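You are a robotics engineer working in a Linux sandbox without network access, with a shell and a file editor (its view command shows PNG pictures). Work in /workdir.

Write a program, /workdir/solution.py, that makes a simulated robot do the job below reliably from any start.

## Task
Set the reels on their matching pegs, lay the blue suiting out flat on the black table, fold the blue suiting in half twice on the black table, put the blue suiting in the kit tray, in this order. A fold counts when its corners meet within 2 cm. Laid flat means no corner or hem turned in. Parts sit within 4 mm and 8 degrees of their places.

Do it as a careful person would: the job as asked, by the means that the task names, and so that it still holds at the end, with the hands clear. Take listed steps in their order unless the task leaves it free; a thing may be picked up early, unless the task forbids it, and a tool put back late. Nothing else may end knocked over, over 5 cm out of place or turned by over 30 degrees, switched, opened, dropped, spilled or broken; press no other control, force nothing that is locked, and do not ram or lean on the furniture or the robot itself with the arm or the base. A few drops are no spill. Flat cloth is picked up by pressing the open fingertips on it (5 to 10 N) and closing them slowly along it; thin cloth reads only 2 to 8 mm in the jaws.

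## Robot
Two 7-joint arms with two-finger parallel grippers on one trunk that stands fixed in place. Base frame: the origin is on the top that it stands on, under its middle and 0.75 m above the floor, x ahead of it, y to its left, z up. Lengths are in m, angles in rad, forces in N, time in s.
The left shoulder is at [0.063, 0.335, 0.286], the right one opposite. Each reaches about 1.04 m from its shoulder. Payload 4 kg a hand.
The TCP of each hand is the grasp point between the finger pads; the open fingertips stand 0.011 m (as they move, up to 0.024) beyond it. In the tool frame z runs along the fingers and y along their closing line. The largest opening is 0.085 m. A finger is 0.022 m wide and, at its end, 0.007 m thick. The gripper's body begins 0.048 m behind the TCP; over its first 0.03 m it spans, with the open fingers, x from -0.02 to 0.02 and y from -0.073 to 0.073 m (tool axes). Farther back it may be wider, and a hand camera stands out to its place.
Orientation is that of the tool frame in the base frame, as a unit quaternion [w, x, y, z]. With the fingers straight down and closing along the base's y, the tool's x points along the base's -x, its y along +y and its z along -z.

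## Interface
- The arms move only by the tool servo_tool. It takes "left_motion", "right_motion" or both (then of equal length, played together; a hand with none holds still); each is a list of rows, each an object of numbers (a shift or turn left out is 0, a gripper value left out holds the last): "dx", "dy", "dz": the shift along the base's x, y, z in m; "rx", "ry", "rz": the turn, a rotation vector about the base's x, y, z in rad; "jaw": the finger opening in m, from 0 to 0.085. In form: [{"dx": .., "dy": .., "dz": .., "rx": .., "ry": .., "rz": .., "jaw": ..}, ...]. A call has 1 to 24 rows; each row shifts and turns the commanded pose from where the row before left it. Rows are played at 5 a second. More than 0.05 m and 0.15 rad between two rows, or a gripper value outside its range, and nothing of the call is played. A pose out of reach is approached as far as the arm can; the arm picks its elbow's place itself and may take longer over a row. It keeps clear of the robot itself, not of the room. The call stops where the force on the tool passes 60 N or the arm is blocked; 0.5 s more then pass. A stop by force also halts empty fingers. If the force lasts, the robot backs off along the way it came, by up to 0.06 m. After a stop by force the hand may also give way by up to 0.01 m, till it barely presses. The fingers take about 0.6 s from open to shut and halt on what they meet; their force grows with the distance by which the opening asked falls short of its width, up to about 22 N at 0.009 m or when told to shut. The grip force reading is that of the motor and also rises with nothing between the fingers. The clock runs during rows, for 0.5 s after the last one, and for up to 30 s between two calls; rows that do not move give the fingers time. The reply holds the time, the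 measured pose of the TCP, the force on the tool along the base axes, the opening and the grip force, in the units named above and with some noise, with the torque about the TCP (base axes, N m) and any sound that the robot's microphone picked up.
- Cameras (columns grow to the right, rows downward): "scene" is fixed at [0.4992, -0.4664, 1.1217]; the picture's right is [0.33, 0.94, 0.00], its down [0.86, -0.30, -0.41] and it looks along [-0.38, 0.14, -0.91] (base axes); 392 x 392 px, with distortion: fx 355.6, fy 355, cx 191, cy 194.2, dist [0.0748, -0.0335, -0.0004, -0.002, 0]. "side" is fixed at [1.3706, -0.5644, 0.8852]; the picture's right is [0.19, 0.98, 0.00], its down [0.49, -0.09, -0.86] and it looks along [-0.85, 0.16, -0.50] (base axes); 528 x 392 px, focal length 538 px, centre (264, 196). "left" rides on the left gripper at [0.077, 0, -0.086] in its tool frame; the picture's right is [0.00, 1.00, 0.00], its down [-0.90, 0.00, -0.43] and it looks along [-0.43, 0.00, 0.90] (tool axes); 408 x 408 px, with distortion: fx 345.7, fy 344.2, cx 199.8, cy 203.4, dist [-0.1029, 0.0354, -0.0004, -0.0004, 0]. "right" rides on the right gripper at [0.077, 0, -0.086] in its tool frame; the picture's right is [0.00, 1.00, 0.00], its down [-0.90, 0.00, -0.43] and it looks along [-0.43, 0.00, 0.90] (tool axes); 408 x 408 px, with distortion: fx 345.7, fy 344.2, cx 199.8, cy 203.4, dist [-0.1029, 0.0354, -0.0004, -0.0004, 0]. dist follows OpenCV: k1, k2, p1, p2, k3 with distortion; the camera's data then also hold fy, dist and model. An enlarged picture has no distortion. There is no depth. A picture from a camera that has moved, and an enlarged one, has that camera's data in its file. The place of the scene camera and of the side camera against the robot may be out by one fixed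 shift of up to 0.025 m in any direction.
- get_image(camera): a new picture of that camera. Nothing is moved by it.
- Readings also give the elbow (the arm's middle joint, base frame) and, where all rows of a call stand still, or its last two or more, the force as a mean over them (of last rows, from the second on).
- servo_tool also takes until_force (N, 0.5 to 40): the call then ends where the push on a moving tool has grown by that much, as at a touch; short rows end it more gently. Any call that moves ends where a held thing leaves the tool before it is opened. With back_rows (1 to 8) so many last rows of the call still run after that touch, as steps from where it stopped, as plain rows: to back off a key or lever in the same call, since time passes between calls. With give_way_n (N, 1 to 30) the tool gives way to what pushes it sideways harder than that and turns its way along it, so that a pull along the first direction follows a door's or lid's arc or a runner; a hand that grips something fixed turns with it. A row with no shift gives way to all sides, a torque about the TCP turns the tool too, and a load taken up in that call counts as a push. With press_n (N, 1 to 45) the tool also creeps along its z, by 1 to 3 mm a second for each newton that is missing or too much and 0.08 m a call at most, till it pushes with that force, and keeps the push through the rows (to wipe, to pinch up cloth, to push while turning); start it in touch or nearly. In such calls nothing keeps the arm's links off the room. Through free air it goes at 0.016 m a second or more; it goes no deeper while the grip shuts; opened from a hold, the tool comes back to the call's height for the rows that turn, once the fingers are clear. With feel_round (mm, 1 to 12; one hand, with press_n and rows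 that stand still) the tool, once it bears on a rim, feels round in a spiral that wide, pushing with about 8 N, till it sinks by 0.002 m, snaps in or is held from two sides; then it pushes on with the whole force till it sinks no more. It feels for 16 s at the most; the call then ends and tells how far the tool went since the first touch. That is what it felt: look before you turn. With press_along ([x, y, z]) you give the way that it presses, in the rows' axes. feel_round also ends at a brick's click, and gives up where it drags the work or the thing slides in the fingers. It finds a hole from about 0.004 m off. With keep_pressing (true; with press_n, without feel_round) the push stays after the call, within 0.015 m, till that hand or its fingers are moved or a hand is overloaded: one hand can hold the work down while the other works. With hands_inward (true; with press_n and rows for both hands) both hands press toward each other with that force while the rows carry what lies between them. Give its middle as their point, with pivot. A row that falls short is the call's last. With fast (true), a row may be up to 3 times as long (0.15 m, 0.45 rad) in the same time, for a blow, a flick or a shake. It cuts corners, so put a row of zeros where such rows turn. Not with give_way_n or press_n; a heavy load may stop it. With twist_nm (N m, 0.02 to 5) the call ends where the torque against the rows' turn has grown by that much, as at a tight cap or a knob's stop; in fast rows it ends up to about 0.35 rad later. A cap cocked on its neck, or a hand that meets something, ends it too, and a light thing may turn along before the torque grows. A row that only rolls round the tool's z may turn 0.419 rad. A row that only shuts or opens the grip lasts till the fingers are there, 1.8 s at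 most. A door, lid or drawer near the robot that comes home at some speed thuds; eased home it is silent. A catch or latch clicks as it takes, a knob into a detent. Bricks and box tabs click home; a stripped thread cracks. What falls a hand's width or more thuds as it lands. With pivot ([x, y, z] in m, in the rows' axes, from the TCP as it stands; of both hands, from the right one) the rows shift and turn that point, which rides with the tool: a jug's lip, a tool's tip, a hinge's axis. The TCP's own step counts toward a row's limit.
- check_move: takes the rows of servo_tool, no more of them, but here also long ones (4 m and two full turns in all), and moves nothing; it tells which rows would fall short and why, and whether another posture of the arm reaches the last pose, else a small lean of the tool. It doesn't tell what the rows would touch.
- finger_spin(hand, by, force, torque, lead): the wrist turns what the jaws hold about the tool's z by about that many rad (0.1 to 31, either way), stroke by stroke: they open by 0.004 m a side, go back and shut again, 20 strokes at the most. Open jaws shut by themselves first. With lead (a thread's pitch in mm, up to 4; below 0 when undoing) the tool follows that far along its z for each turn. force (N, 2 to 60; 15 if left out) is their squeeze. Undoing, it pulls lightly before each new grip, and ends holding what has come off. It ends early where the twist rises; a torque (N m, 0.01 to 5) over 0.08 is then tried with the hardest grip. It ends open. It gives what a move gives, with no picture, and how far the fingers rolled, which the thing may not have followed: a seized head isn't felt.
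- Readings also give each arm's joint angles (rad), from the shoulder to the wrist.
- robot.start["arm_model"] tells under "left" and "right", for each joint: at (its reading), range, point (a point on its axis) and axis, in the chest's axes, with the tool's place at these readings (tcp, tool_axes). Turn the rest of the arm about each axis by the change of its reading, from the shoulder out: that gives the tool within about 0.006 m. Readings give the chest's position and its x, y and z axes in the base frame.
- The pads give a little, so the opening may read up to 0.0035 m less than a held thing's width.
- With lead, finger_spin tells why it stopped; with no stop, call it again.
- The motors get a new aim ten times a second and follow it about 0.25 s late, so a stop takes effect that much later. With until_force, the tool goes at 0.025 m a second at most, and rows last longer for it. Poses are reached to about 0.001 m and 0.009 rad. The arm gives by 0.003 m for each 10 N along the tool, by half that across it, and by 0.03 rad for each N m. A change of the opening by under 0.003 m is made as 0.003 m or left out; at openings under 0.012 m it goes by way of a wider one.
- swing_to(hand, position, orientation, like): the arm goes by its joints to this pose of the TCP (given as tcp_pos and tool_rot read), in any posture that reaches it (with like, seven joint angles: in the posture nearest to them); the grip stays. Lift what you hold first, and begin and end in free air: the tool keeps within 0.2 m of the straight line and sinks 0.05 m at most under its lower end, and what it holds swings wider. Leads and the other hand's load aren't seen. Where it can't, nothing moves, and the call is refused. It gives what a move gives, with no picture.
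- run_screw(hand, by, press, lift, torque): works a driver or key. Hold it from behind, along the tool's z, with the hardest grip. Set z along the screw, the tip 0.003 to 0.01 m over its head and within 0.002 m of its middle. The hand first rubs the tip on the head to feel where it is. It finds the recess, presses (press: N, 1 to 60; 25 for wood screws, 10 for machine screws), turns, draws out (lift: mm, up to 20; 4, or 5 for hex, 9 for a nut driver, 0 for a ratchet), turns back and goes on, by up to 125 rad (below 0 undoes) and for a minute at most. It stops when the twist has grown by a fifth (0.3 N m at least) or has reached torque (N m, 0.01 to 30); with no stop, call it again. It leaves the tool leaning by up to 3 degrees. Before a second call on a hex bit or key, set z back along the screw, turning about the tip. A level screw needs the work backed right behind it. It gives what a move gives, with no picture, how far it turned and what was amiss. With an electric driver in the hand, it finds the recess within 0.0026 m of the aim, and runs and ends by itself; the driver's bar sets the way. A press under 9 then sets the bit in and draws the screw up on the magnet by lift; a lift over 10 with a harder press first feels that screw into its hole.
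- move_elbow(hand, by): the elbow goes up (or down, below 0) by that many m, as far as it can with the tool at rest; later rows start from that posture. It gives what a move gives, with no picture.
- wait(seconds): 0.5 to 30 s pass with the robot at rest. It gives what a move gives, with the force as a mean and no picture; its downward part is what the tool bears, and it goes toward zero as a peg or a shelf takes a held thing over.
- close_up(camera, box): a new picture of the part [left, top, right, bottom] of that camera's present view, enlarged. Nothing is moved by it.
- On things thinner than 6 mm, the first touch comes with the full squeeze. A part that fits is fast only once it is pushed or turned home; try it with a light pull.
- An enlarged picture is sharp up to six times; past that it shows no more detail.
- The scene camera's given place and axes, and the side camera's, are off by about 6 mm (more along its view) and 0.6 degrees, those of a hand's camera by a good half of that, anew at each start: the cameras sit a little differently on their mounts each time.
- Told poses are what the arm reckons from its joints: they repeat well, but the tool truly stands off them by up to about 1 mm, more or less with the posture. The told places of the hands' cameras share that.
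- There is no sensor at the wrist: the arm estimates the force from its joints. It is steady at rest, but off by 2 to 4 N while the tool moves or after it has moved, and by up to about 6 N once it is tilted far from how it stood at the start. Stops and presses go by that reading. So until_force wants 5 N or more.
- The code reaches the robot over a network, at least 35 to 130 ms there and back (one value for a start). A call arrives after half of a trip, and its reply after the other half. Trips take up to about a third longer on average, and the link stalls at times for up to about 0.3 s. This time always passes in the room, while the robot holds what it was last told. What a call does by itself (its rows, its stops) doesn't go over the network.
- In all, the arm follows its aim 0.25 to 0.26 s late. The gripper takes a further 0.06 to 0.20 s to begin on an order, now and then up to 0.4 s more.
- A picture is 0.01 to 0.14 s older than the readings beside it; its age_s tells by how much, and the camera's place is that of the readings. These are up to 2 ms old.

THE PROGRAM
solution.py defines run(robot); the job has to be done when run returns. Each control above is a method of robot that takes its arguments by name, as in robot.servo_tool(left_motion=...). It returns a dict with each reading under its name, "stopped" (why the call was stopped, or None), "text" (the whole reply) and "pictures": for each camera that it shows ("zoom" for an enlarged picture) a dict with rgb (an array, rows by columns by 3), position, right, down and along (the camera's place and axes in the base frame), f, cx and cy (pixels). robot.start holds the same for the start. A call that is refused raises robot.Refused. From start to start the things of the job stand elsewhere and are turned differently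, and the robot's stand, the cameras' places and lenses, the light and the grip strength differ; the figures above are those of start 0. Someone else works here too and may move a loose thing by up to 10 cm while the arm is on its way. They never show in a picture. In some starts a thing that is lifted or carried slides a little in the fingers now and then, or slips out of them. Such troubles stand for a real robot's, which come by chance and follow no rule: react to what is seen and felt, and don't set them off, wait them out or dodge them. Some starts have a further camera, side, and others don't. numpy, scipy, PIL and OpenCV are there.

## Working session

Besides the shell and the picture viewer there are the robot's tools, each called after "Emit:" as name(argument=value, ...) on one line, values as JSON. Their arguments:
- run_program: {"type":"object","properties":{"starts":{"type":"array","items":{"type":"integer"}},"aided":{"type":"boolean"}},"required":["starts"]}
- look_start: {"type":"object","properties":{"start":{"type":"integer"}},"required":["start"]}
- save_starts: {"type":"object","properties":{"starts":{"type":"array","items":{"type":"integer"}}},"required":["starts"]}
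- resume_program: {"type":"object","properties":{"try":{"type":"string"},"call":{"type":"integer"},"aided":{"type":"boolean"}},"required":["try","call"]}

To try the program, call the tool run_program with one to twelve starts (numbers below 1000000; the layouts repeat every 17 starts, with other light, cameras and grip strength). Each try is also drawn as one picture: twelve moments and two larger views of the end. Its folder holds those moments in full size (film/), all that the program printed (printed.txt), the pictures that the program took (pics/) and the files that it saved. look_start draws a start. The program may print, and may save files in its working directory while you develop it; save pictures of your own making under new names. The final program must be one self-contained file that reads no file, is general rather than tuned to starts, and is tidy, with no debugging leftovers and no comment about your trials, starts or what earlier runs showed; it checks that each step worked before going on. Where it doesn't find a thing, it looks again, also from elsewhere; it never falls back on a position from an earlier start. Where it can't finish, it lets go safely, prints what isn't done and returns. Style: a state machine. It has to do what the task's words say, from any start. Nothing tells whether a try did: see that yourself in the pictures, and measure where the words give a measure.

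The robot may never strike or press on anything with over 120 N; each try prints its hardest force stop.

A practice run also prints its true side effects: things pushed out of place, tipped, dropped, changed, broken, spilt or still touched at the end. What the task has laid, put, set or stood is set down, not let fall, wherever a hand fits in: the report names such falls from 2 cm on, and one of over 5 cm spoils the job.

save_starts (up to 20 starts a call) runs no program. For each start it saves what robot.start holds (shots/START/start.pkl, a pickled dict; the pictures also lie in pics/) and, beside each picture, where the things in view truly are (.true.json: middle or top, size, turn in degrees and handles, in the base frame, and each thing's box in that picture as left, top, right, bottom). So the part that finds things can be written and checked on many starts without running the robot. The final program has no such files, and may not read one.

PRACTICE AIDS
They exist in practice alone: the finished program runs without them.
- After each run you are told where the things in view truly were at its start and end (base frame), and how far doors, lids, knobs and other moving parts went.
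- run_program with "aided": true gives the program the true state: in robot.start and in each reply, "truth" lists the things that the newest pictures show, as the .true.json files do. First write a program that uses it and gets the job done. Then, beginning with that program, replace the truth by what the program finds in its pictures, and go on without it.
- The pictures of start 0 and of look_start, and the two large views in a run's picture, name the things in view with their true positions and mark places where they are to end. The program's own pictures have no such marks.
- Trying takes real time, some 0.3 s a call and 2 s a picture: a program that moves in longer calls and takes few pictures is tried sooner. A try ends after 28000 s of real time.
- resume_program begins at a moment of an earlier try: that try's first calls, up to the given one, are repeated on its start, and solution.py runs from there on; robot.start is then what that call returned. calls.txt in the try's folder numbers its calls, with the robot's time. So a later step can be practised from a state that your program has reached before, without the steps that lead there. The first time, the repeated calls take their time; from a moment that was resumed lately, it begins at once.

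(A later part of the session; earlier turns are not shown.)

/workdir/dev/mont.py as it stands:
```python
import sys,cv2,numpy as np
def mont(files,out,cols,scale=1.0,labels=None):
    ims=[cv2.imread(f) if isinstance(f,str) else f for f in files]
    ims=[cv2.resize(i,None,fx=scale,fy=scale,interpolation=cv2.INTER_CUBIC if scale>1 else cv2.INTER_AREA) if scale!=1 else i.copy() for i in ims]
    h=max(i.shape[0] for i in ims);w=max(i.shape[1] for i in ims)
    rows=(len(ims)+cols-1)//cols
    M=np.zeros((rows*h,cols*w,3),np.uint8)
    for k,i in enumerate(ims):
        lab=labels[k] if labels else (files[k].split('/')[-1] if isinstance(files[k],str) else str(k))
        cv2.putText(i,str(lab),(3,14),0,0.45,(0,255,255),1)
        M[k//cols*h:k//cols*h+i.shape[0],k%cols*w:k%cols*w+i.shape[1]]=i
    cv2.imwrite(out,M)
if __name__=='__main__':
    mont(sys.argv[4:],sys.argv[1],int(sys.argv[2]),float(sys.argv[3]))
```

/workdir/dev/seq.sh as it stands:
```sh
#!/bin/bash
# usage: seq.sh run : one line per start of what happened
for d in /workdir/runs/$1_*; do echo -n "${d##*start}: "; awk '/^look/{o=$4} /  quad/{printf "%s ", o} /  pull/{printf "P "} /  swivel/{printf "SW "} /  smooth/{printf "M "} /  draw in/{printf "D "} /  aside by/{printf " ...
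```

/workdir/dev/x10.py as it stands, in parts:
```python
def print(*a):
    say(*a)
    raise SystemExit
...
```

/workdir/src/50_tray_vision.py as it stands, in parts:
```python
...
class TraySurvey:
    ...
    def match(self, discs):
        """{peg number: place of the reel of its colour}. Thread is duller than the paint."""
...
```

```bash
cd /workdir && cat dev/pk.py dev/rl.py dev/js.py dev/points.py; ls runs/064_start570 runs/064_start570/film | head -40
```

```text
# usage: pk.py run : the packet on the table, at the hem look, and in the tray
import sys,pickle,glob,re
sys.path.insert(0,'/workdir/dev')
from mont import mont
exec(''.join(open(f).read() for f in sorted(glob.glob('/workdir/src/*.py'))))
ims=[];lab=[]
def tv(e,z,size=0.24,mask=True):
    t=[t for t in e['truth'] if t['name']=='blue suiting'][0]
    v=TopView(e['pic'],t['centre'] if 'centre' in t else t['middle'],size,z,0.001)
    im=np.ascontiguousarray((255*(np.clip(v.rgb/np.percentile(v.rgb,99),0,1))**0.8).astype(np.uint8)[...,::-1])
    for c in t['own_corners']: cv2.drawMarker(im,tuple(int(a) for a in ((np.array(c[:2])-v.origin)/v.step)[::-1]),(255,0,255),cv2.MARKER_CROSS,5,1)
    return im
for s in sys.argv[2].split(','):
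    r='/workdir/runs/%s_start%s'%(sys.argv[1],s)
    L=pickle.load(open(r+'/log.pkl','rb')); T=open(r+'/log.txt').read().split('\n')
    i=[i for i,l in enumerate(T) if l.startswith('  packet')][0]
    k=int([m for m in T[:i] if m.startswith('look')][-1].split()[1])
    ims.append(tv(L[k],0.002)); lab.append(s+' table')
    ims.append(cv2.resize(np.ascontiguousarray(L[k+4]['pic']['rgb'][...,::-1]),(240,240),interpolation=cv2.INTER_AREA)); lab.append('hem')
    for j in (5,6,7): ims.append(tv(L[k+j],0.006)); lab.append('tray')
    if k+8<len(L): ims.append(tv(L[k+8],0.006)); lab.append('next')
    else: ims.append(np.zeros((240,240,3),np.uint8)); lab.append('')
mont(ims,'/workdir/view/a.png',6,1.0,lab)
import sys,pickle,glob,re
src=''.join(open(f).read() for f in sorted(glob.glob('/workdir/src/*.py')))
exec(src)
from collections import Counter
n=Counter()
for run in sys.argv[1:]:
  for r in sorted(glob.glob('/workdir/runs/'+run+'*')):
    L=pickle.load(open(r+'/log.pkl','rb'))
    for k,e in enumerate(L):
        if e['cam']=='left' and e['tcp']['left'][0][2]>0.2 and e['truth']:
            R=[np.array(t['centre'][:2]) for t in e['truth'] if 'reel' in t['name'] and 'centre' in t]
            c=[t['centre'][:2] for t in e['truth'] if t['name']=='kit tray' and 'centre' in t]
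            if not c: continue
            F=find_reels(e['pic'],c[0],0.56)
            miss=sum(all(np.linalg.norm(f-q)>0.012 for f in F) for q in R); false=sum(all(np.linalg.norm(f-q)>0.012 for q in R) for f in F)
            n['reels']+=len(R); n['miss']+=miss; n['false']+=false
            if miss or false: print(r[-3:],k,'m%d f%d'%(miss,false),end='; ')
print(n)
# usage: js.py cols scale run starts : the looks on which judge_spread decided
import sys,pickle,glob,re
sys.path.insert(0,'/workdir/dev')
from tc import *
ims=[];lab=[];cols=int(sys.argv[1])
for s in sys.argv[4].split(','):
    r='/workdir/runs/%s_start%s'%(sys.argv[3],s)
    L=pickle.load(open(r+'/log.pkl','rb')); T=open(r+'/log.txt').read().split('\n')
    for i,l in enumerate(T):
        if l.startswith('  quad'):
            nx=[m for m in T[:i] if m.startswith('look')][-1]; k=int(nx.split()[1])
            if float(nx.split()[3])<0.38 and k<19: continue
            act=T[i+1].split()[0]+(' W' if 'True' in T[i+1] else '')
            ims.append(draw(L[k],size=0.44)); lab.append('%s.%d %s %s'%(s,k,nx.split()[3],act))
    while len(ims)%cols and not os.environ.get('PACK'): ims.append(np.zeros((8,8,3),np.uint8)); lab.append('')
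mont(ims,'/workdir/view/a.png',cols,float(sys.argv[2]),lab)
# usage: points.py run pattern : call numbers of the looks that precede lines matching pattern
import sys,glob,pickle,re
for r in sorted(glob.glob('/workdir/runs/%s*'%sys.argv[1])):
    L=pickle.load(open(r+'/log.pkl','rb')); calls=[l.split() for l in open(r+'/calls.txt')]
    k=None; out=[]
    for l in open(r+'/log.txt'):
        if l.startswith('look'): k=int(l.split()[1])
        if re.search(sys.argv[2],l): n=L[k]['n']; out.append((k,n,calls[n-1][1],calls[n-1][3]))
    if out: print(r.split('/')[-1],out)
runs/064_start570:
calls.txt
film
film.png
log.pkl
log.txt
pics
printed.txt
solution.py

runs/064_start570/film:
00_0s.png
01_19s.png
02_53s.png
03_80s.png
04_126s.png
05_163s.png
06_235s.png
07_295s.png
08_413s.png
09_514s.png
10_670s.png
11_710s.png
```

```bash
cd /workdir && python dev/pk.py 064 563,566,570,572,573,574
```

```text
(no output)
```

View /workdir/view/a.png

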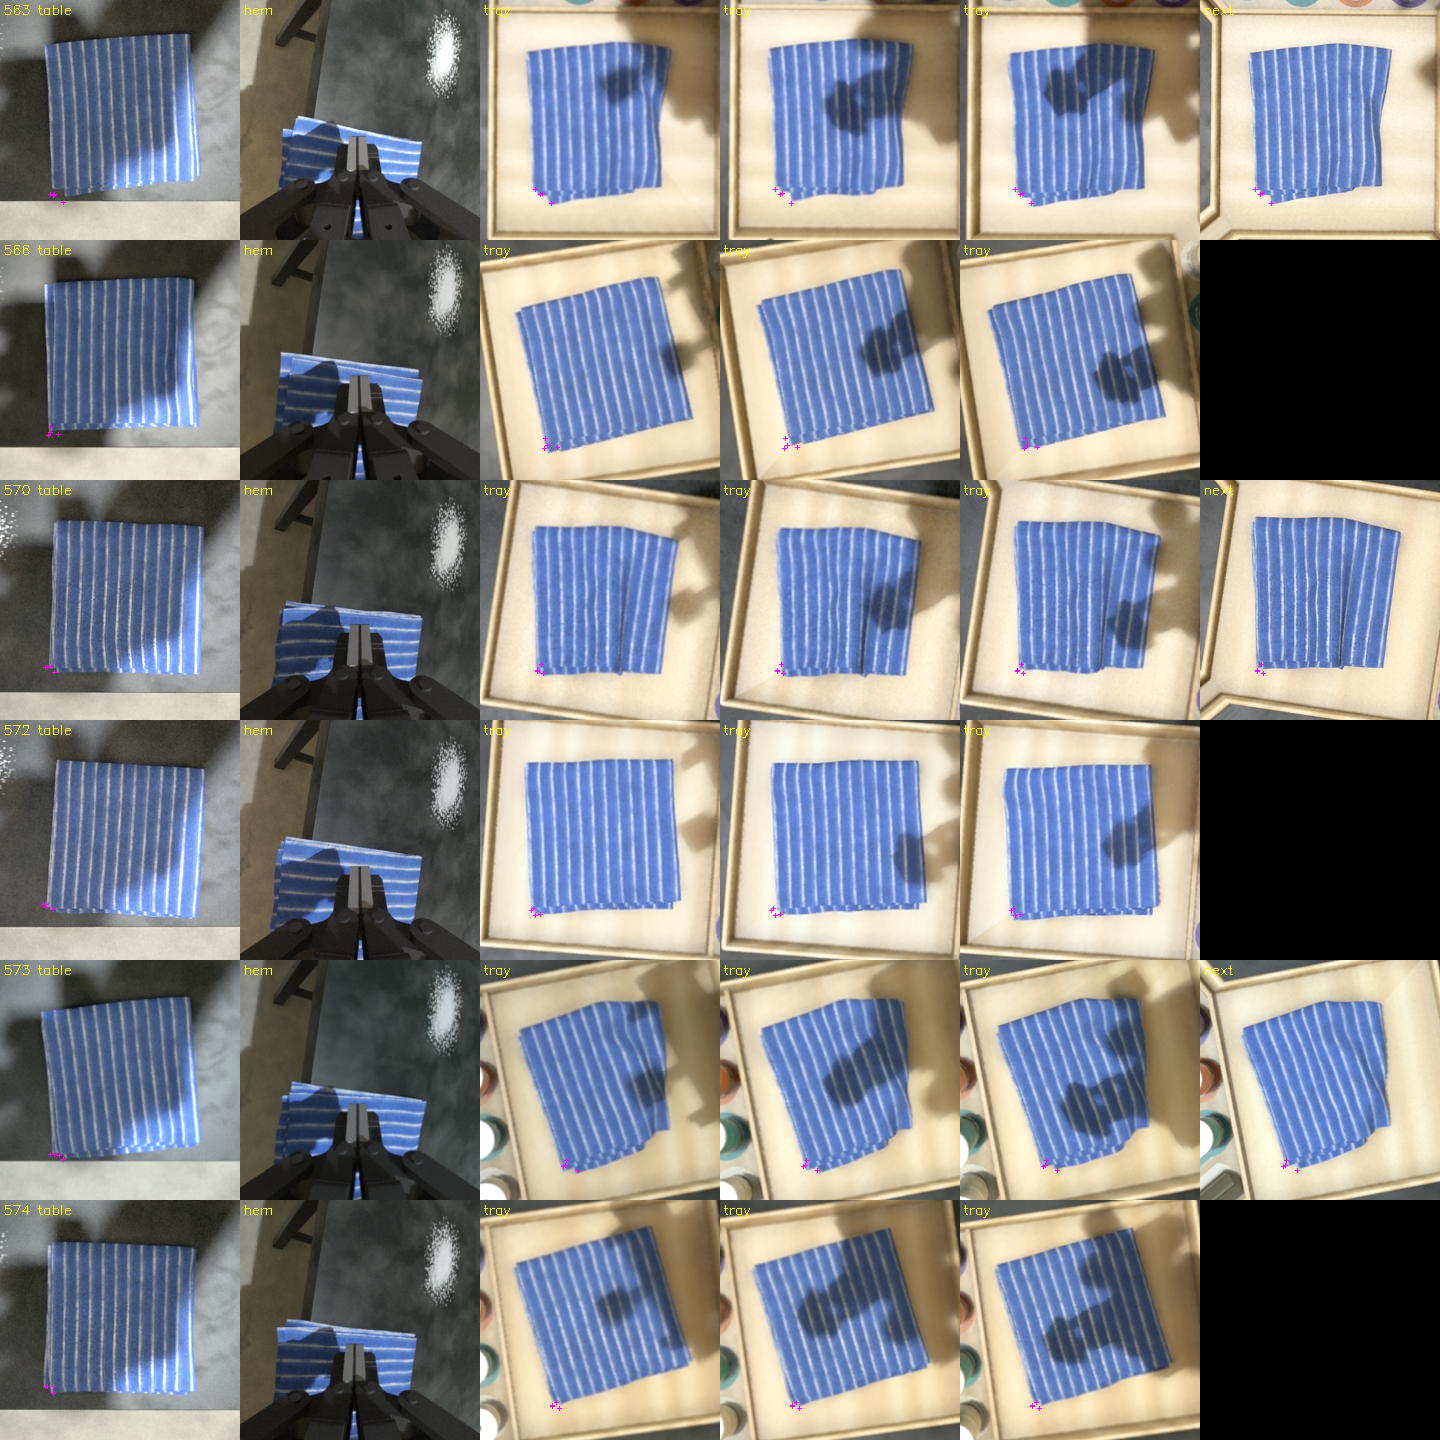

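```bash
cd /workdir && for r in 055 059 062 064; do for d in runs/${r}_*; do awk -v s=${d##*start} -v r=$r '/^hold/{h=$2} /T packet/{if(!intray){pk=$0}} /T hang/{hang=$0} /T carried/{c=1} /T left/{if(c){n=split(pk,a,"rel "); split($0,b,"rel "); match($0,/top [0-9.]+/); print r,s,h,"TABLE",a[2],"TRAY",substr($0,RSTART,RLENGTH),b[2]; c=0}}' $d/log.txt | tr -d ','; done; done; grep -h "^PACKET_HOLD" runs/055_start*/solution.py runs/059_start*/solution.py runs/062_start*/solution.py | sort | uniq -c
```

```text
055 511  TABLE [[1 -2 0] [0 -4 -1] [-4 2 1] [4 3 0]] max 8 TRAY top 0.018 [[3 0 0] [1 -2 -1] [-8 0 1] [3 4 0]] max 11
055 513  TABLE [[-3 -2 0] [0 -4 -1] [-1 5 1] [4 2 0]] max 9 TRAY top 0.017 [[0 -2 0] [1 -4 -1] [-5 5 1] [4 0 0]] max 11
055 515  TABLE [[0 -4 0] [0 -2 -1] [0 8 1] [2 -2 0]] max 11 TRAY top 0.018 [[2 -2 0] [2 -2 -1] [-6 6 1] [2 -2 0]] max 10
055 516  TABLE [[4 -3 0] [-8 -5 -3] [1 8 1] [3 1 1]] max 16 TRAY top 0.02 [[4 -2 0] [-5 -5 -3] [-2 6 1] [2 0 1]] max 12
055 519  TABLE [[1 -2 0] [0 -3 -2] [-4 1 0] [3 4 0]] max 7 TRAY top 0.017 [[2 -2 0] [2 -3 -2] [-6 0 0] [4 4 1]] max 10
055 520  TABLE [[3 -4 -3] [-4 -9 -4] [3 4 9] [-2 10 -3]] max 19 TRAY top 0.018 [[6 -2 -2] [1 -8 -3] [0 0 7] [-6 10 -2]] max 19
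055 521  TABLE [[0 -5 0] [-4 -5 -1] [0 6 1] [4 3 0]] max 11 TRAY top 0.017 [[2 -4 0] [-1 -4 -1] [-3 5 1] [3 3 0]] max 10
059 539  TABLE [[-1 3 0] [2 3 -1] [-3 -4 2] [3 -1 0]] max 9 TRAY top 0.017 [[0 4 0] [2 4 -1] [-6 -7 1] [4 -1 0]] max 13
059 540  TABLE [[6 2 -4] [-2 -6 -4] [2 -3 10] [-4 7 -2]] max 17 TRAY top 0.016 [[6 4 0] [2 -4 -1] [2 -6 0] [-12 6 1]] max 18
059 542  TABLE [[-2 1 0] [1 0 -1] [-1 1 1] [2 -2 0]] max 5 TRAY top 0.016 [[0 0 0] [1 2 -1] [-4 -1 2] [3 -1 0]] max 7
059 545  TABLE [[2 2 0] [0 0 -1] [-2 -4 0] [2 0 0]] max 7 TRAY top 0.016 [[2 3 0] [0 1 -1] [-4 -5 1] [2 1 0]] max 10
059 547  TABLE [[-2 1 0] [0 -1 -1] [-1 0 1] [3 -1 1]] max 5 TRAY top 0.017 [[1 1 0] [0 1 -1] [-4 0 1] [3 -1 1]] max 7
059 548  TABLE [[-2 -1 0] [2 1 -1] [-4 0 1] [4 0 0]] max 9 TRAY top 0.018 [[0 0 0] [4 1 -1] [-8 -2 1] [5 0 0]] max 13
059 549  TABLE [[2 5 0] [0 5 -2] [-6 -7 2] [4 -3 -2]] max 14 TRAY top 0.018 [[2 5 0] [1 5 -2] [-6 -7 2] [3 -3 -1]] max 14
062 551  TABLE [[-1 -1 0] [0 -1 -1] [-2 5 1] [2 -2 0]] max 8 TRAY top 0.016 [[-1 -2 0] [1 0 -1] [-3 4 1] [3 -2 0]] max 7
062 552  TABLE [[6 6 0] [-4 -4 -1] [-2 0 0] [0 0 0]] max 14 TRAY top 0.033 [[10 5 0] [-3 -1 -1] [-5 -2 0] [-2 -1 0]] max 16
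062 553  TABLE [[0 -3 0] [-5 -6 -1] [3 10 1] [3 -2 0]] max 18 TRAY top 0.018 [[1 -1 0] [-4 -4 -1] [0 8 2] [2 -2 0]] max 13
062 554  TABLE [[1 -2 0] [-2 -1 -2] [-2 0 0] [2 3 0]] max 6 TRAY top 0.015 [[3 -1 0] [0 0 -2] [-4 -1 0] [2 3 1]] max 7
062 555  TABLE [[-1 -2 0] [1 1 -1] [-1 3 1] [2 -3 0]] max 6 TRAY top 0.024 [[1 0 0] [0 2 -1] [-3 2 1] [3 -4 0]] max 7
062 556  TABLE [[7 6 0] [-7 -6 -1] [2 1 0] [-1 0 0]] max 18 TRAY top 0.027 [[14 4 0] [-23 7 0] [5 -6 1] [4 -6 0]] max 37
062 558  TABLE [[0 -6 0] [0 3 -1] [-4 8 2] [4 -4 0]] max 15 TRAY top 0.028 [[3 -6 0] [1 4 -1] [-10 6 2] [6 -3 0]] max 18
062 559  TABLE [[6 6 0] [-5 -6 -1] [-1 1 1] [1 -1 0]] max 16 TRAY top 0.035 [[15 -2 0] [-24 31 0] [4 -14 1] [6 -14 0]] max 54
062 560  TABLE [[0 -2 0] [0 -2 -1] [-2 4 1] [2 -1 0]] max 6 TRAY top 0.023 [[2 0 0] [2 0 -1] [-6 2 1] [2 0 1]] max 9
062 561  TABLE [[5 5 0] [-3 -6 -1] [-1 2 1] [-1 -2 0]] max 13 TRAY top 0.028 [[8 6 -1] [-1 -2 -1] [-6 0 1] [0 -3 0]] max 15
062 562  TABLE [[2 -1 0] [-1 2 -1] [-3 -1 1] [2 1 0]] max 5 TRAY top 0.016 [[3 0 0] [-1 1 -1] [-4 -2 1] [1 0 1]] max 7
064 563 0.062 TABLE [[6 8 1] [-2 -1 -1] [-2 -5 0] [-1 -2 0]] max 15 TRAY top 0.031 [[8 9 2] [-2 0 -1] [-6 -7 0] [-1 -2 0]] max 21
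064 566 0.062 TABLE [[0 -1 -1] [2 7 -1] [-5 -1 1] [3 -4 0]] max 11 TRAY top 0.021 [[0 -1 -1] [2 9 -1] [-6 -3 1] [4 -4 0]] max 15
064 568 0.05 TABLE [[1 -2 0] [1 7 -1] [-5 -4 2] [3 -1 0]] max 12 TRAY top 0.017 [[2 -1 0] [0 6 -1] [-6 -6 1] [4 0 0]] max 13
064 570 0.05 TABLE [[-1 -2 -1] [-1 -4 -2] [-2 2 3] [4 5 -1]] max 10 TRAY top 0.033 [[2 -2 -1] [0 -2 -2] [-6 1 4] [4 4 -1]] max 10
064 572 0.062 TABLE [[1 -1 0] [-2 -4 -1] [-2 -2 1] [3 6 0]] max 11 TRAY top 0.017 [[3 0 0] [-2 -4 -2] [-4 -2 0] [2 5 0]] max 10
064 573 0.05 TABLE [[4 6 0] [-2 -6 -1] [0 2 2] [-2 -2 0]] max 13 TRAY top 0.03 [[4 8 -1] [1 -4 -1] [-5 -2 3] [0 -2 0]] max 14
064 574 0.05 TABLE [[-2 -4 -1] [-2 -2 -2] [-2 4 2] [5 4 2]] max 11 TRAY top 0.016 [[1 -3 -2] [0 -3 -2] [-4 1 2] [3 4 2]] max 8
     36 PACKET_HOLD = 0.068  # from the packet's open corner, along its hems
```

```bash
cd /workdir && for r in 055 059 062; do bash dev/seq.sh $r; done
```

```text
510: 0.33 P 0.68 s <draw_back: too little of the suiting lies on> 0.25 P 0.35 s 0.72 W 0.97 s 0.98 FLAT R [-4 -6 1] L [-5 -21 2] D D D D D D D D D D D D D D D pk0.02 P 0.33 s <draw_back: too little of the suiting lies on> 0.24 P 0.59 t=752.0
511: 0.28 P 0.66 W 0.97 FLAT R [-4 -1 1] L [2 -10 1] pk8 pk11 t=377.5
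512: 0.32 P 0.83 <spread: the pinch took no cloth 133.7> 0.78 s 0.83 s 0.88 D 0.88 W 0.99 FLAT <take_hem: the left hand fell short of its po> 0.99 D 0.99 FLAT D R [-3 9 1] L [-12 5 -1] <take_hem: the hem doesn't stand over the edg> D <draw_in: the right hand fell short of its po> D <draw_in: the right hand fell short of its po> D <draw_in: the right hand fell short of its po> D <draw_in: the right hand fell short of its po> D <draw_in: the right hand fell short of its po> D <draw_in: the right hand fell short of its po> D <draw_in: the right hand fell short of its po> D <draw_in: the right hand fell short of its po> t=592.9
513: 0.29 P 0.69 W 0.99 FLAT <take_hem: stopped in row 1 (right hand): the> 1.0 D 1.0 FLAT R [1 -1 1] L [-4 -4 1] pk9 pk11 t=450.6
514: 0.37 P 0.49 s 0.85 D 0.85 D 0.85 D 0.85 D 0.85 D 0.85 W 0.45 P 0.43 s 0.82 D 0.83 s 0.88 D 0.87 s 0.87 D 0.88 s 0.88 D 0.88 s 0.88 D 0.88 P 0.41 s 0.76 D 0.76 s 0.87 D 0.87 s t=783.8
515: 0.29 P 0.7 W 0.99 FLAT R [-1 2 7] L [-9 2 2] D pk11 pk10 t=380.2
516: 0.33 P 0.77 s 0.98 FLAT <take_hem: the left hand fell short of its po> 0.98 D 0.99 FLAT D R [0 11 1] L [-7 5 -2] pk16 pk12 t=458.7
517: 0.29 P 0.62 s 0.66 s 0.68 s 0.68 s 0.87 D 0.88 s 0.95 P 0.35 s 0.94 D 0.95 s 0.98 D 0.97 W 0.98 D 0.98 s 0.99 FLAT R [1 11 -2] L [-5 4 0] D pk16 t=751.5
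518: 0.27 P 0.73 s 0.94 W 1.0 FLAT R [-1 3 1] L [-9 5 1] <take_hem: the hem doesn't stand over the edg> D <draw_in: the right hand fell short of its po> D <draw_in: the right hand fell short of its po> D <draw_in: the right hand fell short of its po> D <draw_in: the right hand fell short of its po> D <draw_in: the right hand fell short of its po> D <draw_in: the right hand fell short of its po> D <draw_in: the right hand fell short of its po> D <draw_in: the right hand fell short of its po> t=413.4
519: 0.28 P 0.69 W 0.98 FLAT R [-1 2 5] L [2 -3 1] D pk7 pk10 t=405.7
520: 0.3 P 0.86 <spread: stopped in row 2 (left hand): the he> 0.85 s 0.98 D 0.99 FLAT R [4 5 0] L [-1 2 0] pk19 pk19 t=427.8
521: 0.27 P 0.61 s 0.99 D 0.99 FLAT R [2 7 1] L [-4 -2 1] D pk11 pk10 t=411.0
539: 0.28 P 0.67 s D D 0.74 W 0.98 FLAT R [0 -6 2] L [3 -6 1] pk9 pk13 P 0.34 <spread: stopped in row 12 (left hand): the h> 0.18 P 0.31 s <spread: the left and right hand fell short o> 0.5 s D D 0.77 SW 0.74 W t=696.3
540: 0.28 P 0.5 s D D 0.96 SW 0.89 W 0.99 FLAT R [2 4 1] L [3 5 0] pk17 pk18 t=468.3
541: 0.28 P 0.83 W D D 0.95 s D 0.97 W D 0.99 <spread: stopped in row 17 (right hand): the > 0.26 P 0.24 s <draw_back: too little of the suiting lies on> 0.2 P 0.36 W 0.97 s D 0.99 W D 0.99 s 0.98 FLAT t=683.8
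542: <stand_reel_up: a reel is missing 10.9> 0.32 P D D 0.85 W 1.0 FLAT R [-1 -5 1] L [-2 -1 1] pk5 pk7 t=433.6
543: 0.35 P 0.58 <spread: stopped in row 2 (right hand): the h> 0.57 <spread: stopped in row 19 (left hand): the h> 0.21 P 0.44 s D 0.75 SW 0.73 W D 0.95 W D 0.94 W 0.93 SW 0.79 W D 0.99 s 0.99 FLAT <take_hem: the jaws missed the hem 578.2> D D 1.0 FLAT t=692.7
544: 0.33 P 0.53 s D 0.88 W D 0.98 s 0.98 FLAT <take_hem: the left and right hand fell short> D 1.0 FLAT R [0 -2 1] L [2 -1 0] <take_hem: the right hand fell short of its p> D <turn_strip: the right hand fell short of its> <turn_strip: the right hand fell short of its> <take_hem: the left hand fell short of its po> D <draw_in: the suiting's rear side is out of r> D <draw_in: the suiting's rear side is out of r> D <draw_in: the suiting's rear side is out of r> D <draw_in: the suiting's rear side is out of r> D <draw_in: the suiting's rear side is out of r> D <draw_in: the suiting's rear side is out of r> D <draw_in: the suiting's rear side is out of r> D <draw_in: the suiting's rear side is out of r> t=596.7
545: 0.28 P 0.44 s 0.99 FLAT R [0 1 1] L [6 -1 0] pk7 pk10 t=405.2
546: 0.32 P 0.68 s 0.88 W 0.89 s 0.98 W D 0.98 s 0.99 W 0.9 s 1.0 SW 0.98 s <spread: stopped in row 1 (left hand): the he> 0.19 P 0.37 s 0.47 s D 0.61 SW 0.59 W t=689.7
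547: 0.29 P 0.59 W 0.99 FLAT R [-3 -8 1] L [1 -4 1] pk5 pk7 t=387.0
548: 0.37 P 0.62 s D 0.91 W 0.98 FLAT R [-6 -5 1] L [1 -10 1] pk9 pk13 t=438.0
549: 0.29 P D 0.76 s D 0.84 SW 0.76 W D 0.95 s 1.0 FLAT R [-1 -2 7] L [3 -6 1] pk14 pk14 t=542.0
550: 0.33 P 0.74 s <draw_back: the right hand fell short of its > 0.21 P 0.48 s D 0.99 SW 0.85 s D 0.98 W D 0.99 <spread: stopped in row 20 (right hand): the > 0.22 P 0.46 s D D 0.79 s D D 0.97 W D 0.98 s t=696.6
551: 0.29 P 0.55 s 0.97 W 0.99 FLAT R [-2 -2 1] L [-8 -1 1] pk8 pk7 t=463.4
552: 0.27 P 0.69 s 0.99 FLAT D R [-7 -3 1] L [-4 0 1] D pk14 pk16 pk16 pk16 pk16 P 0.34 s <draw_back: too little of the suiting lies on> 0.24 P 0.28 s 0.44 s 0.51 s 0.73 SW 0.65 W 0.98 FLAT t=763.4
553: 0.28 P 0.68 s 0.39 P 0.53 <spread: stopped in row 13 (left hand): the h> 0.23 P 0.37 s 0.67 SW 0.65 W 0.98 M 0.98 W 0.95 s 0.95 W 1.0 FLAT <push_out: the left hand fell short of its po> 1.0 FLAT R [-3 3 4] L [-11 2 0] pk18 t=764.8
554: 0.3 P 0.78 W 0.91 s D 0.99 M 0.99 SW 0.99 M 0.99 W 1.0 M 1.0 FLAT R [-10 1 9] L [-1 -1 1] D pk6 pk7 t=577.0
555: 0.27 P 0.52 W 1.0 FLAT D R [-26 -9 1] L [-23 -8 2] P 0.51 W D 0.94 W 0.98 FLAT R [-5 -2 1] L [-4 -3 1] pk6 pk7 t=596.3
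556: 0.28 P 0.51 s 0.99 FLAT R [-3 6 1] L [-2 5 0] D pk18 pk37 pk37 pk37 pk37 t=458.9
557: 0.28 P 0.55 s 0.75 SW 0.74 W 0.97 M 0.97 W 0.98 M 0.98 M 0.98 SW 0.97 M 0.98 M 0.98 W 1.0 M 0.99 M 0.99 SW 0.98 M 0.99 M 0.99 W 1.0 M 0.99 W 1.0 M 1.0 W 0.95 FLAT D R [-14 -7 -8] L [14 9 7] t=769.9
558: 0.28 P 0.55 s 0.98 FLAT D R [-9 -1 1] L [-11 -7 4] pk15 pk18 t=411.6
559: 0.32 P 0.64 s 0.94 W 0.95 SW 0.88 s 0.99 FLAT R [-3 0 1] L [-3 -7 1] pk16 pk54 pk54 pk54 pk54 P 0.27 s <draw_back: too little of the suiting lies on> 0.21 P 0.29 s <draw_back: too little of the suiting lies on> 0.28 P 0.26 s <draw_back: too little of the suiting lies on> 0.26 P t=780.8
560: <set_reel: the reel has slid in the fingers 5> <set_reel: the reel has slid in the fingers 9> <set_reel: the reel has slid in the fingers 1> 0.35 P 0.71 W 0.95 M 0.96 M 0.96 SW 0.95 s D 0.96 M 0.96 M 0.97 SW 0.98 M 0.98 W 1.0 FLAT R [1 1 1] L [-5 -1 1] pk6 pk9 t=717.7
561: 0.33 P 0.71 s D 0.9 s D 0.89 SW 0.79 W 0.92 SW 0.92 s 0.99 FLAT R [-4 0 1] L [-3 2 1] D pk13 pk15 pk15 pk15 pk15 P 0.3 s <draw_back: too little of the suiting lies on> 0.22 P 0.37 s t=777.5
562: 0.28 P 0.7 W 0.98 FLAT R [-4 -1 1] L [2 -6 1] D pk5 pk7 t=409.4
```

```bash
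cd /workdir && ext(){ sed -n '/^# -* folding/,/^# -* the job/p' $1; }; diff <(ext runs/059_start539/solution.py) <(ext runs/062_start552/solution.py); echo ------; diff <(sed -n '/^# -* the robot/,/^# -* seeing the cloth/p' runs/059_start539/solution.py) <(sed -n '/^# -* the robot/,/^# -* seeing the cloth/p' runs/062_start552/solution.py)
```

```text
4,5c4,5
< OVERHANG = 0.023  # a hem is drawn this far over the table's edge, so that the jaws get it by its faces
< PIN_LAG = {"left": 0.005, "right": 0.0}  # by how much the cloth falls behind a fingertip that draws it; a leaning one rolls
---
> OVERHANG = 0.0215  # a hem is drawn this far over the table's edge, so that the jaws get it by its faces
> PIN_LAG = {"left": 0.003, "right": 0.0}  # by how much the cloth falls behind a fingertip that draws it; a leaning one rolls
55a56,70
>         return self.push_out if self.table.felt else self.feel_edge
> 
>     def feel_edge(self):
>         """The jaws will work within millimetres of the table's edge, so a fingertip checks where that is."""
>         rig, seen, y = self.rig, self.table.edge, self.corners[:, 1].mean()
>         start = pose((seen + FINGER_WIDTH / 2 + 0.011, y), 0.014, math.pi)
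>         rig.travel({"right": start + UP / 2}, jaw=0.0)
>         touched = not rig.move({"right": [start]}, step=0.01, until_force=10) and rig.shift(["right"], [-0.022, 0, 0], rows=12, until_force=6)
>         felt = rig.pose("right")[0] - FINGER_WIDTH / 2
>         say('  felt', touched, r3(felt, 4), 'seen', r3(seen, 4), rig.now['right_ft_force'], rig.now['time'])
>         rig.shift(["right"], [0.008, 0, 0])
>         rig.rise(["right"], 0.08)
>         if touched and abs(felt - seen) < 0.008:
>             self.table.felt, self.table.sight_error = felt, np.array([seen - felt, 0.0, 0.0])
>             self.corners = self.corners + [felt - seen, 0.0]
159,160c174,178
<         start, end = corners.mean(0) - 0.128 * heading(along), self.cloth_at - 0.128 * heading(0)
<         rig.pin({"right": pose(start, 0, along, deg(25))}, 0.085)
---
>         for reach, tilt in ((0.128, deg(25)), (0.128, deg(33)), (0.09, deg(33)), (0.05, deg(33))):
>             start, end = corners.mean(0) - reach * heading(along), self.cloth_at - reach * heading(0)
>             if rig.wrist_room([start], along, tilt) > WRIST_ROOM:
>                 break
>         rig.pin({"right": pose(start, 0, along, tilt)}, 0.085)
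176c194,197
<             return self.judge_tray
---
>             if not self.lies_in_tray(cloth):
>                 return self.pull_open
>             self.done, self.after_reels = 3, self.finish
>             return self.make_way
222c243,244
<         return self.judge_tray
---
>         self.after_reels = self.judge_tray
>         return self.make_way
224,233c246,247
<     def judge_tray(self):
<         self.fallback = self.judge_tray
<         self.cloth = cloth = self.see_cloth(0.34)
<         truth('tray'); say('  in tray', r3(self.tray.local(cloth.quad())), r3(cloth.centre - self.tray.bed))
<         if cloth.centre[1] < TRAY_SIDE:
<             return self.judge_packet
<         if not (self.is_packet(cloth) and self.tray.floor_at(cloth.centre) and self.tray.room(cloth.outline).min() > 0):
<             return self.pull_open
<         self.done, self.after_reels = 3, self.park
<         self.rig.travel({"right": RIGHT_PARK}, height=0.25, strict=False)
---
>     def make_way(self):
>         self.rig.station("right", RIGHT_PARK, 0.25, 0.085)
236c250,265
<     def park(self):
---
>     def lies_in_tray(self, cloth):
>         truth('tray'); say('  in tray', r3(self.tray.local(cloth.quad())), r3(cloth.centre - self.tray.bed))
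>         return self.is_packet(cloth) and self.tray.floor_at(cloth.centre) > 0 and self.tray.room(cloth.outline).min() > 0
> 
>     def judge_tray(self):
>         """The pictures that found the reels on their pegs should also show the packet. Else it is looked for."""
>         for picture in self.survey.pictures:
>             view = TopView(picture, self.tray.bed, 0.3, TRAY_FLOOR)
>             mask = cloth_mask(view)
>             if mask is not None and self.lies_in_tray(Cloth(view, mask)):
>                 return self.finish
>         return self.judge_packet
> 
>     def finish(self):
>         self.done = 3
>         self.rig.station("right", RIGHT_PARK, 0.25, 0.085)
------
6a7
> FINGER_WIDTH = 0.022
7a9
> WRIST_ROOM = 0.25  # the wrist has to keep that far from over its arm's base
50,55c52,58
<         arm's base the hand has to lean away from it; None if that isn't enough."""
<         for tilt in np.radians([0, 8, -8, 16, -16, 24, -24, 32, -32]):
<             wrists = np.asarray(spots) + HAND_LENGTH * math.sin(tilt) * heading(yaw)
<             if np.linalg.norm(wrists - self.base["right"], axis=1).min() > 0.25:
<                 return pose(spots[0], 0.025, yaw, tilt)
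<         return None
---
>         arm's base the hand has to lean away from it."""
>         tilt = max(np.radians([0, 8, -8, 16, -16, 24, -24, 32, -32]), key=lambda tilt: min(self.wrist_room(spots, yaw, tilt), WRIST_ROOM))
>         return pose(spots[0], 0.025, yaw, tilt)
> 
>     def wrist_room(self, spots, yaw, tilt):
>         """How near the right wrist comes to its arm's base while the fingers stand on these spots."""
>         return np.linalg.norm(np.asarray(spots) + HAND_LENGTH * math.sin(tilt) * heading(yaw) - self.base["right"], axis=1).min()
138,141c141,147
<     def untwist(self, hand):
<         """Over many moves an arm winds itself round its upper arm, which takes it toward its limits."""
<         q = self.now[hand + "_joint angles"]
<         if abs(q[2]) > 1.3 or abs(math.sin(q[1]) * math.sin(q[2])) > 0.35:
---
>     def station(self, hand, target, height, jaw):
>         """Takes an empty hand to a pose well above the table. An arm that has wound itself toward its limits is swung back."""
>         self.travel({hand: target}, height, jaw=jaw, strict=False)
>         q, miss = self.now[hand + "_joint angles"], self.pose(hand) - target
>         short = np.linalg.norm(miss[:3]) > 0.015 or np.abs(miss[3:]).max() > 0.1
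>         if short or abs(q[2]) > 1.3 or abs(math.sin(q[1]) * math.sin(q[2])) > 0.35:
>             side, easy = 1 if hand == "right" else -1, self.easy_yaw(hand, target)
143,145c149,150
<                 self.call("swing_to", hand=hand, position=self.now[hand + "_tcp_pos"], orientation=self.now[hand + "_tool_rot"],
<                           like=[q[0] - q[2], q[1], 0.0, q[3], 0.0, q[5], q[6]])
<             say('  untwist', hand, r3(q, 2), r3(self.now[hand + "_joint angles"], 2))
---
>                 self.swing(hand, target, [side * (easy - math.pi), 0.4, 0.0, 1.4, 0.0, 1.35, side * nearest_turn(target[3] - easy, 0.0)])
>             say('  untwist', hand, short, r3(q, 2), r3(self.now[hand + "_joint angles"], 2), r3(self.pose(hand) - target))
```

```bash
cd /workdir && cat > dev/f4.py <<'EOF'
# fold 2: how the offset between the layers at each end develops
import sys,glob,re,numpy as np
for run in sys.argv[1:]:
  for r in sorted(glob.glob('/workdir/runs/%s_*'%run)):
    T=open(r+'/log.txt').read().split('\n')
    ev=[]
    for l in T:
        m=re.match(r'   T (\w+) (\[\[.*?\]\])',l)
        if m: ev.append((m.group(1),np.array(eval(m.group(2))),l))
    ip=[i for i,e in enumerate(ev) if e[0]=='packet']
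    if not ip: continue
    i=ip[0]; j=max(k for k in range(i) if ev[k][0]=='strip')
    C=ev[i][1]; d=C[1]-C[0]
    bad = d[0]+d[1] < -12
    s=' '.join('%s R%s L%s'%(e[0][:3],tuple((e[1][1]-e[1][0])[:3]),tuple((e[1][2]-e[1][3])[:2])) for e in ev[j:i+1] if e[0] in('strip','gripped','hang','back','laid','packet'))
    print(r[-3:],'BAD' if bad else '   ',re.sub(r'np.int64|[(), ]+(?=[-\d])|\)','' ,s.replace(', ','/').replace('np.int64','')).replace('(',''))
EOF
python dev/f4.py 055 059 062 064
```

```text
510     str R-6/5/1 L-21/3 gri R-5/5/1 L-22/6 han R-63/54/-11 L-35/94 bac R13/59/-34 L-39/98 lai R14/61/-30 L-96/80 pac R31/64/0 L-99/76
511     str R-3/6/1 L-9/-4 gri R-3/6/1 L-8/-3 han R-23/3/-3 L-6/-3 bac R-1/-1/-2 L-6/-3 lai R-1/-2/-2 L-6/-3 pac R-1/-2/-1 L-8/-1
513     str R-3/0/1 L-5/3 gri R-3/0/1 L-4/3 han R-6/-1/-4 L-4/4 bac R2/-2/-2 L-4/4 lai R3/-2/-2 L-5/4 pac R3/-2/-1 L-5/3
515     str R2/2/4 L1/10 gri R2/2/4 L0/10 han R-10/4/-2 L-1/10 bac R0/2/-1 L-1/10 lai R0/2/-2 L-1/10 pac R0/1/-1 L-2/9
516 BAD str R9/2/1 L4/8 gri R9/3/1 L4/9 han R-22/0/7 L2/9 bac R-12/-1/-3 L2/9 lai R-12/-2/-5 L2/9 pac R-12/-2/-3 L-2/7
517 BAD str R11/0/-3 L3/5 gri R11/0/-2 L3/3 han R-16/-10/12 L2/3 bac R-13/-7/6 L2/4 lai R-13/-7/7 L2/4 pac R-13/-9/5 L0/1
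519     str R-1/4/5 L-4/-2 gri R0/4/5 L-1/-1 han R-13/2/0 L-2/-2 bac R-2/0/-3 L-1/-2 lai R-2/-1/-3 L-2/-1 pac R-1/-1/-2 L-7/-3
520     str R5/-3/0 L1/1 gri R5/-3/0 L20/-7 han R-11/-6/7 L14/-6 bac R-7/-6/-1 L14/-7 lai R-7/-5/-1 L15/-6 pac R-7/-5/-1 L5/-6
521     str R6/-1/1 L-3/4 gri R6/0/1 L-1/4 han R-18/2/0 L-2/4 bac R-4/-1/-1 L-1/4 lai R-4/-1/-1 L-1/3 pac R-4/0/-1 L-4/3
539     str R-6/0/4 L-5/-4 gri R-5/1/4 L-5/-2 han R-29/-4/-3 L-4/-2 bac R3/-1/-4 L-4/-3 lai R2/-1/-3 L-4/-3 pac R3/0/-1 L-6/-3
540 BAD str R3/-1/1 L5/-2 gri R4/-1/1 L24/-11 han R-11/-7/9 L18/-11 bac R-8/-7/-1 L18/-12 lai R-8/-8/-1 L17/-11 pac R-8/-8/-1 L6/-10
542     str R-5/1/1 L-3/2 gri R-5/1/1 L-1/3 han R-11/2/-5 L-2/4 bac R2/-1/-1 L-2/3 lai R2/-1/-1 L-2/3 pac R3/-1/-1 L-3/3
545     str R0/0/1 L0/-6 gri R-1/1/1 L0/-6 han R-25/-3/-1 L-1/-6 bac R-1/-1/-1 L0/-6 lai R-2/-2/-1 L0/-6 pac R-2/-2/-1 L-4/-4
547     str R-8/2/0 L-5/-1 gri R-7/2/1 L-3/1 han R-18/-4/-5 L-3/1 bac R2/-2/-1 L-3/1 lai R2/-2/-1 L-2/1 pac R2/-2/-1 L-4/1
548     str R-6/7/1 L-11/0 gri R-6/7/1 L-9/-1 han R-8/10/-7 L-7/-1 bac R5/2/-1 L-8/-1 lai R4/2/-1 L-8/-1 pac R5/2/-1 L-9/0
549     str R-2/2/6 L-6/-4 gri R-3/3/5 L-6/-2 han R-8/3/-2 L-4/-2 bac R1/1/-3 L-5/-2 lai R0/0/-4 L-5/-3 pac R-1/0/-2 L-9/-4
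551     str R-3/3/1 L-1/8 gri R-2/3/1 L-1/8 han R-12/3/-3 L-1/9 bac R1/1/-1 L-1/8 bac R1/1/-1 L-2/8 lai R1/0/-1 L-2/8 pac R1/0/-1 L-4/7
552 BAD str R-2/6/1 L-1/2 gri R0/7/1 L0/-1 han R-37/-19/6 L0/-1 bac R-11/-10/-1 L0/-1 lai R-11/-10/-1 L-1/-1 pac R-10/-10/-1 L-2/0
553     str R4/4/5 L2/12 gri R5/3/4 L3/13 han R-39/1/2 L0/13 bac R-4/-4/-1 L0/13 lai R-5/-5/-1 L0/13 pac R-5/-3/-1 L0/12
554     str R1/11/9 L-1/0 gri R1/11/9 L2/-3 han R-26/10/0 L0/-3 bac R-3/1/-4 L1/-3 lai R-3/1/-4 L1/-3 pac R-3/1/-2 L-4/-3
555     str R-3/7/1 L-2/4 gri R-3/7/1 L-1/7 han R-11/7/-5 L-1/7 bac R2/3/-1 L-1/7 lai R3/2/-3 L-1/7 pac R2/3/-1 L-3/6
556 BAD str R6/3/1 L4/2 gri R6/3/1 L6/1 han R-18/-12/14 L3/1 bac R-15/-10/1 L3/1 lai R-14/-12/0 L3/1 pac R-14/-12/-1 L3/1
558     str R-2/10/1 L-7/10 gri R-1/10/1 L-6/12 han R-9/13/-2 L-7/11 bac R1/10/-1 L-6/11 lai R1/9/-1 L-6/11 pac R1/9/-1 L-9/12
559 BAD str R0/2/1 L-8/2 gri R1/3/1 L1/1 han R-24/-6/8 L0/1 bac R-11/-11/-1 L0/2 lai R-10/-12/-5 L0/2 pac R-11/-12/-1 L-2/2
560     str R1/0/1 L-2/4 gri R2/-1/1 L-1/5 han R-5/3/-1 L-2/5 bac R1/1/-1 L-2/4 lai R0/0/-1 L-1/4 pac R0/0/-1 L-4/5
561 BAD str R-1/5/1 L0/2 gri R0/5/1 L0/4 han R-12/-8/6 L0/3 bac R-7/-11/0 L0/3 lai R-8/-11/0 L-1/3 pac R-8/-11/-1 L0/4
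562     str R-2/5/1 L-6/-1 gri R-1/6/1 L-4/-1 han R-16/4/-1 L-4/-1 bac R-3/2/-1 L-4/-2 lai R-3/2/-1 L-4/-1 pac R-3/3/-1 L-5/-2
563 BAD str R-4/9/1 L0/-3 gri R-3/8/1 L3/-3 han R-17/-8/7 L2/-2 bac R-8/-8/-8 L1/-2 lai R-7/-9/-8 L2/-3 pac R-8/-9/-2 L-1/-3
566     str R-3/9/1 L-5/4 gri R-4/10/1 L-4/5 han R-19/10/-7 L-3/5 bac R3/9/0 L-3/5 lai R2/9/-1 L-3/5 pac R2/8/0 L-8/3
568     str R-6/17/1 L-9/-4 gri R-6/16/1 L-7/-3 han R-27/8/-7 L-6/-3 bac R0/8/-1 L-5/-3 lai R-1/8/-1 L-5/-4 pac R0/9/-1 L-8/-3
570     str R-2/1/1 L-3/0 gri R-2/1/1 L-2/-1 han R-20/-5/-2 L-2/-1 bac R1/-2/-1 L-2/0 lai R0/-2/-1 L-2/0 pac R0/-2/-1 L-6/-3
572     str R0/0/1 L-2/-9 gri R0/0/1 L-1/-8 han R-18/-4/5 L-1/-7 bac R-4/-3/-1 L-1/-8 lai R-4/-4/-1 L-1/-8 pac R-3/-3/-1 L-5/-8
573 BAD str R-6/7/2 L-1/3 gri R-7/7/2 L1/4 han R-6/-10/2 L0/3 bac R-2/-13/-1 L1/4 lai R-4/-13/0 L0/3 pac R-5/-13/-1 L1/5
574     str R-5/11/0 L-7/-2 gri R-5/12/0 L-5/-1 han R-15/8/-3 L-4/-1 bac R0/2/-1 L-4/-1 lai R0/1/-1 L-4/-1 pac R0/2/-1 L-7/0
```

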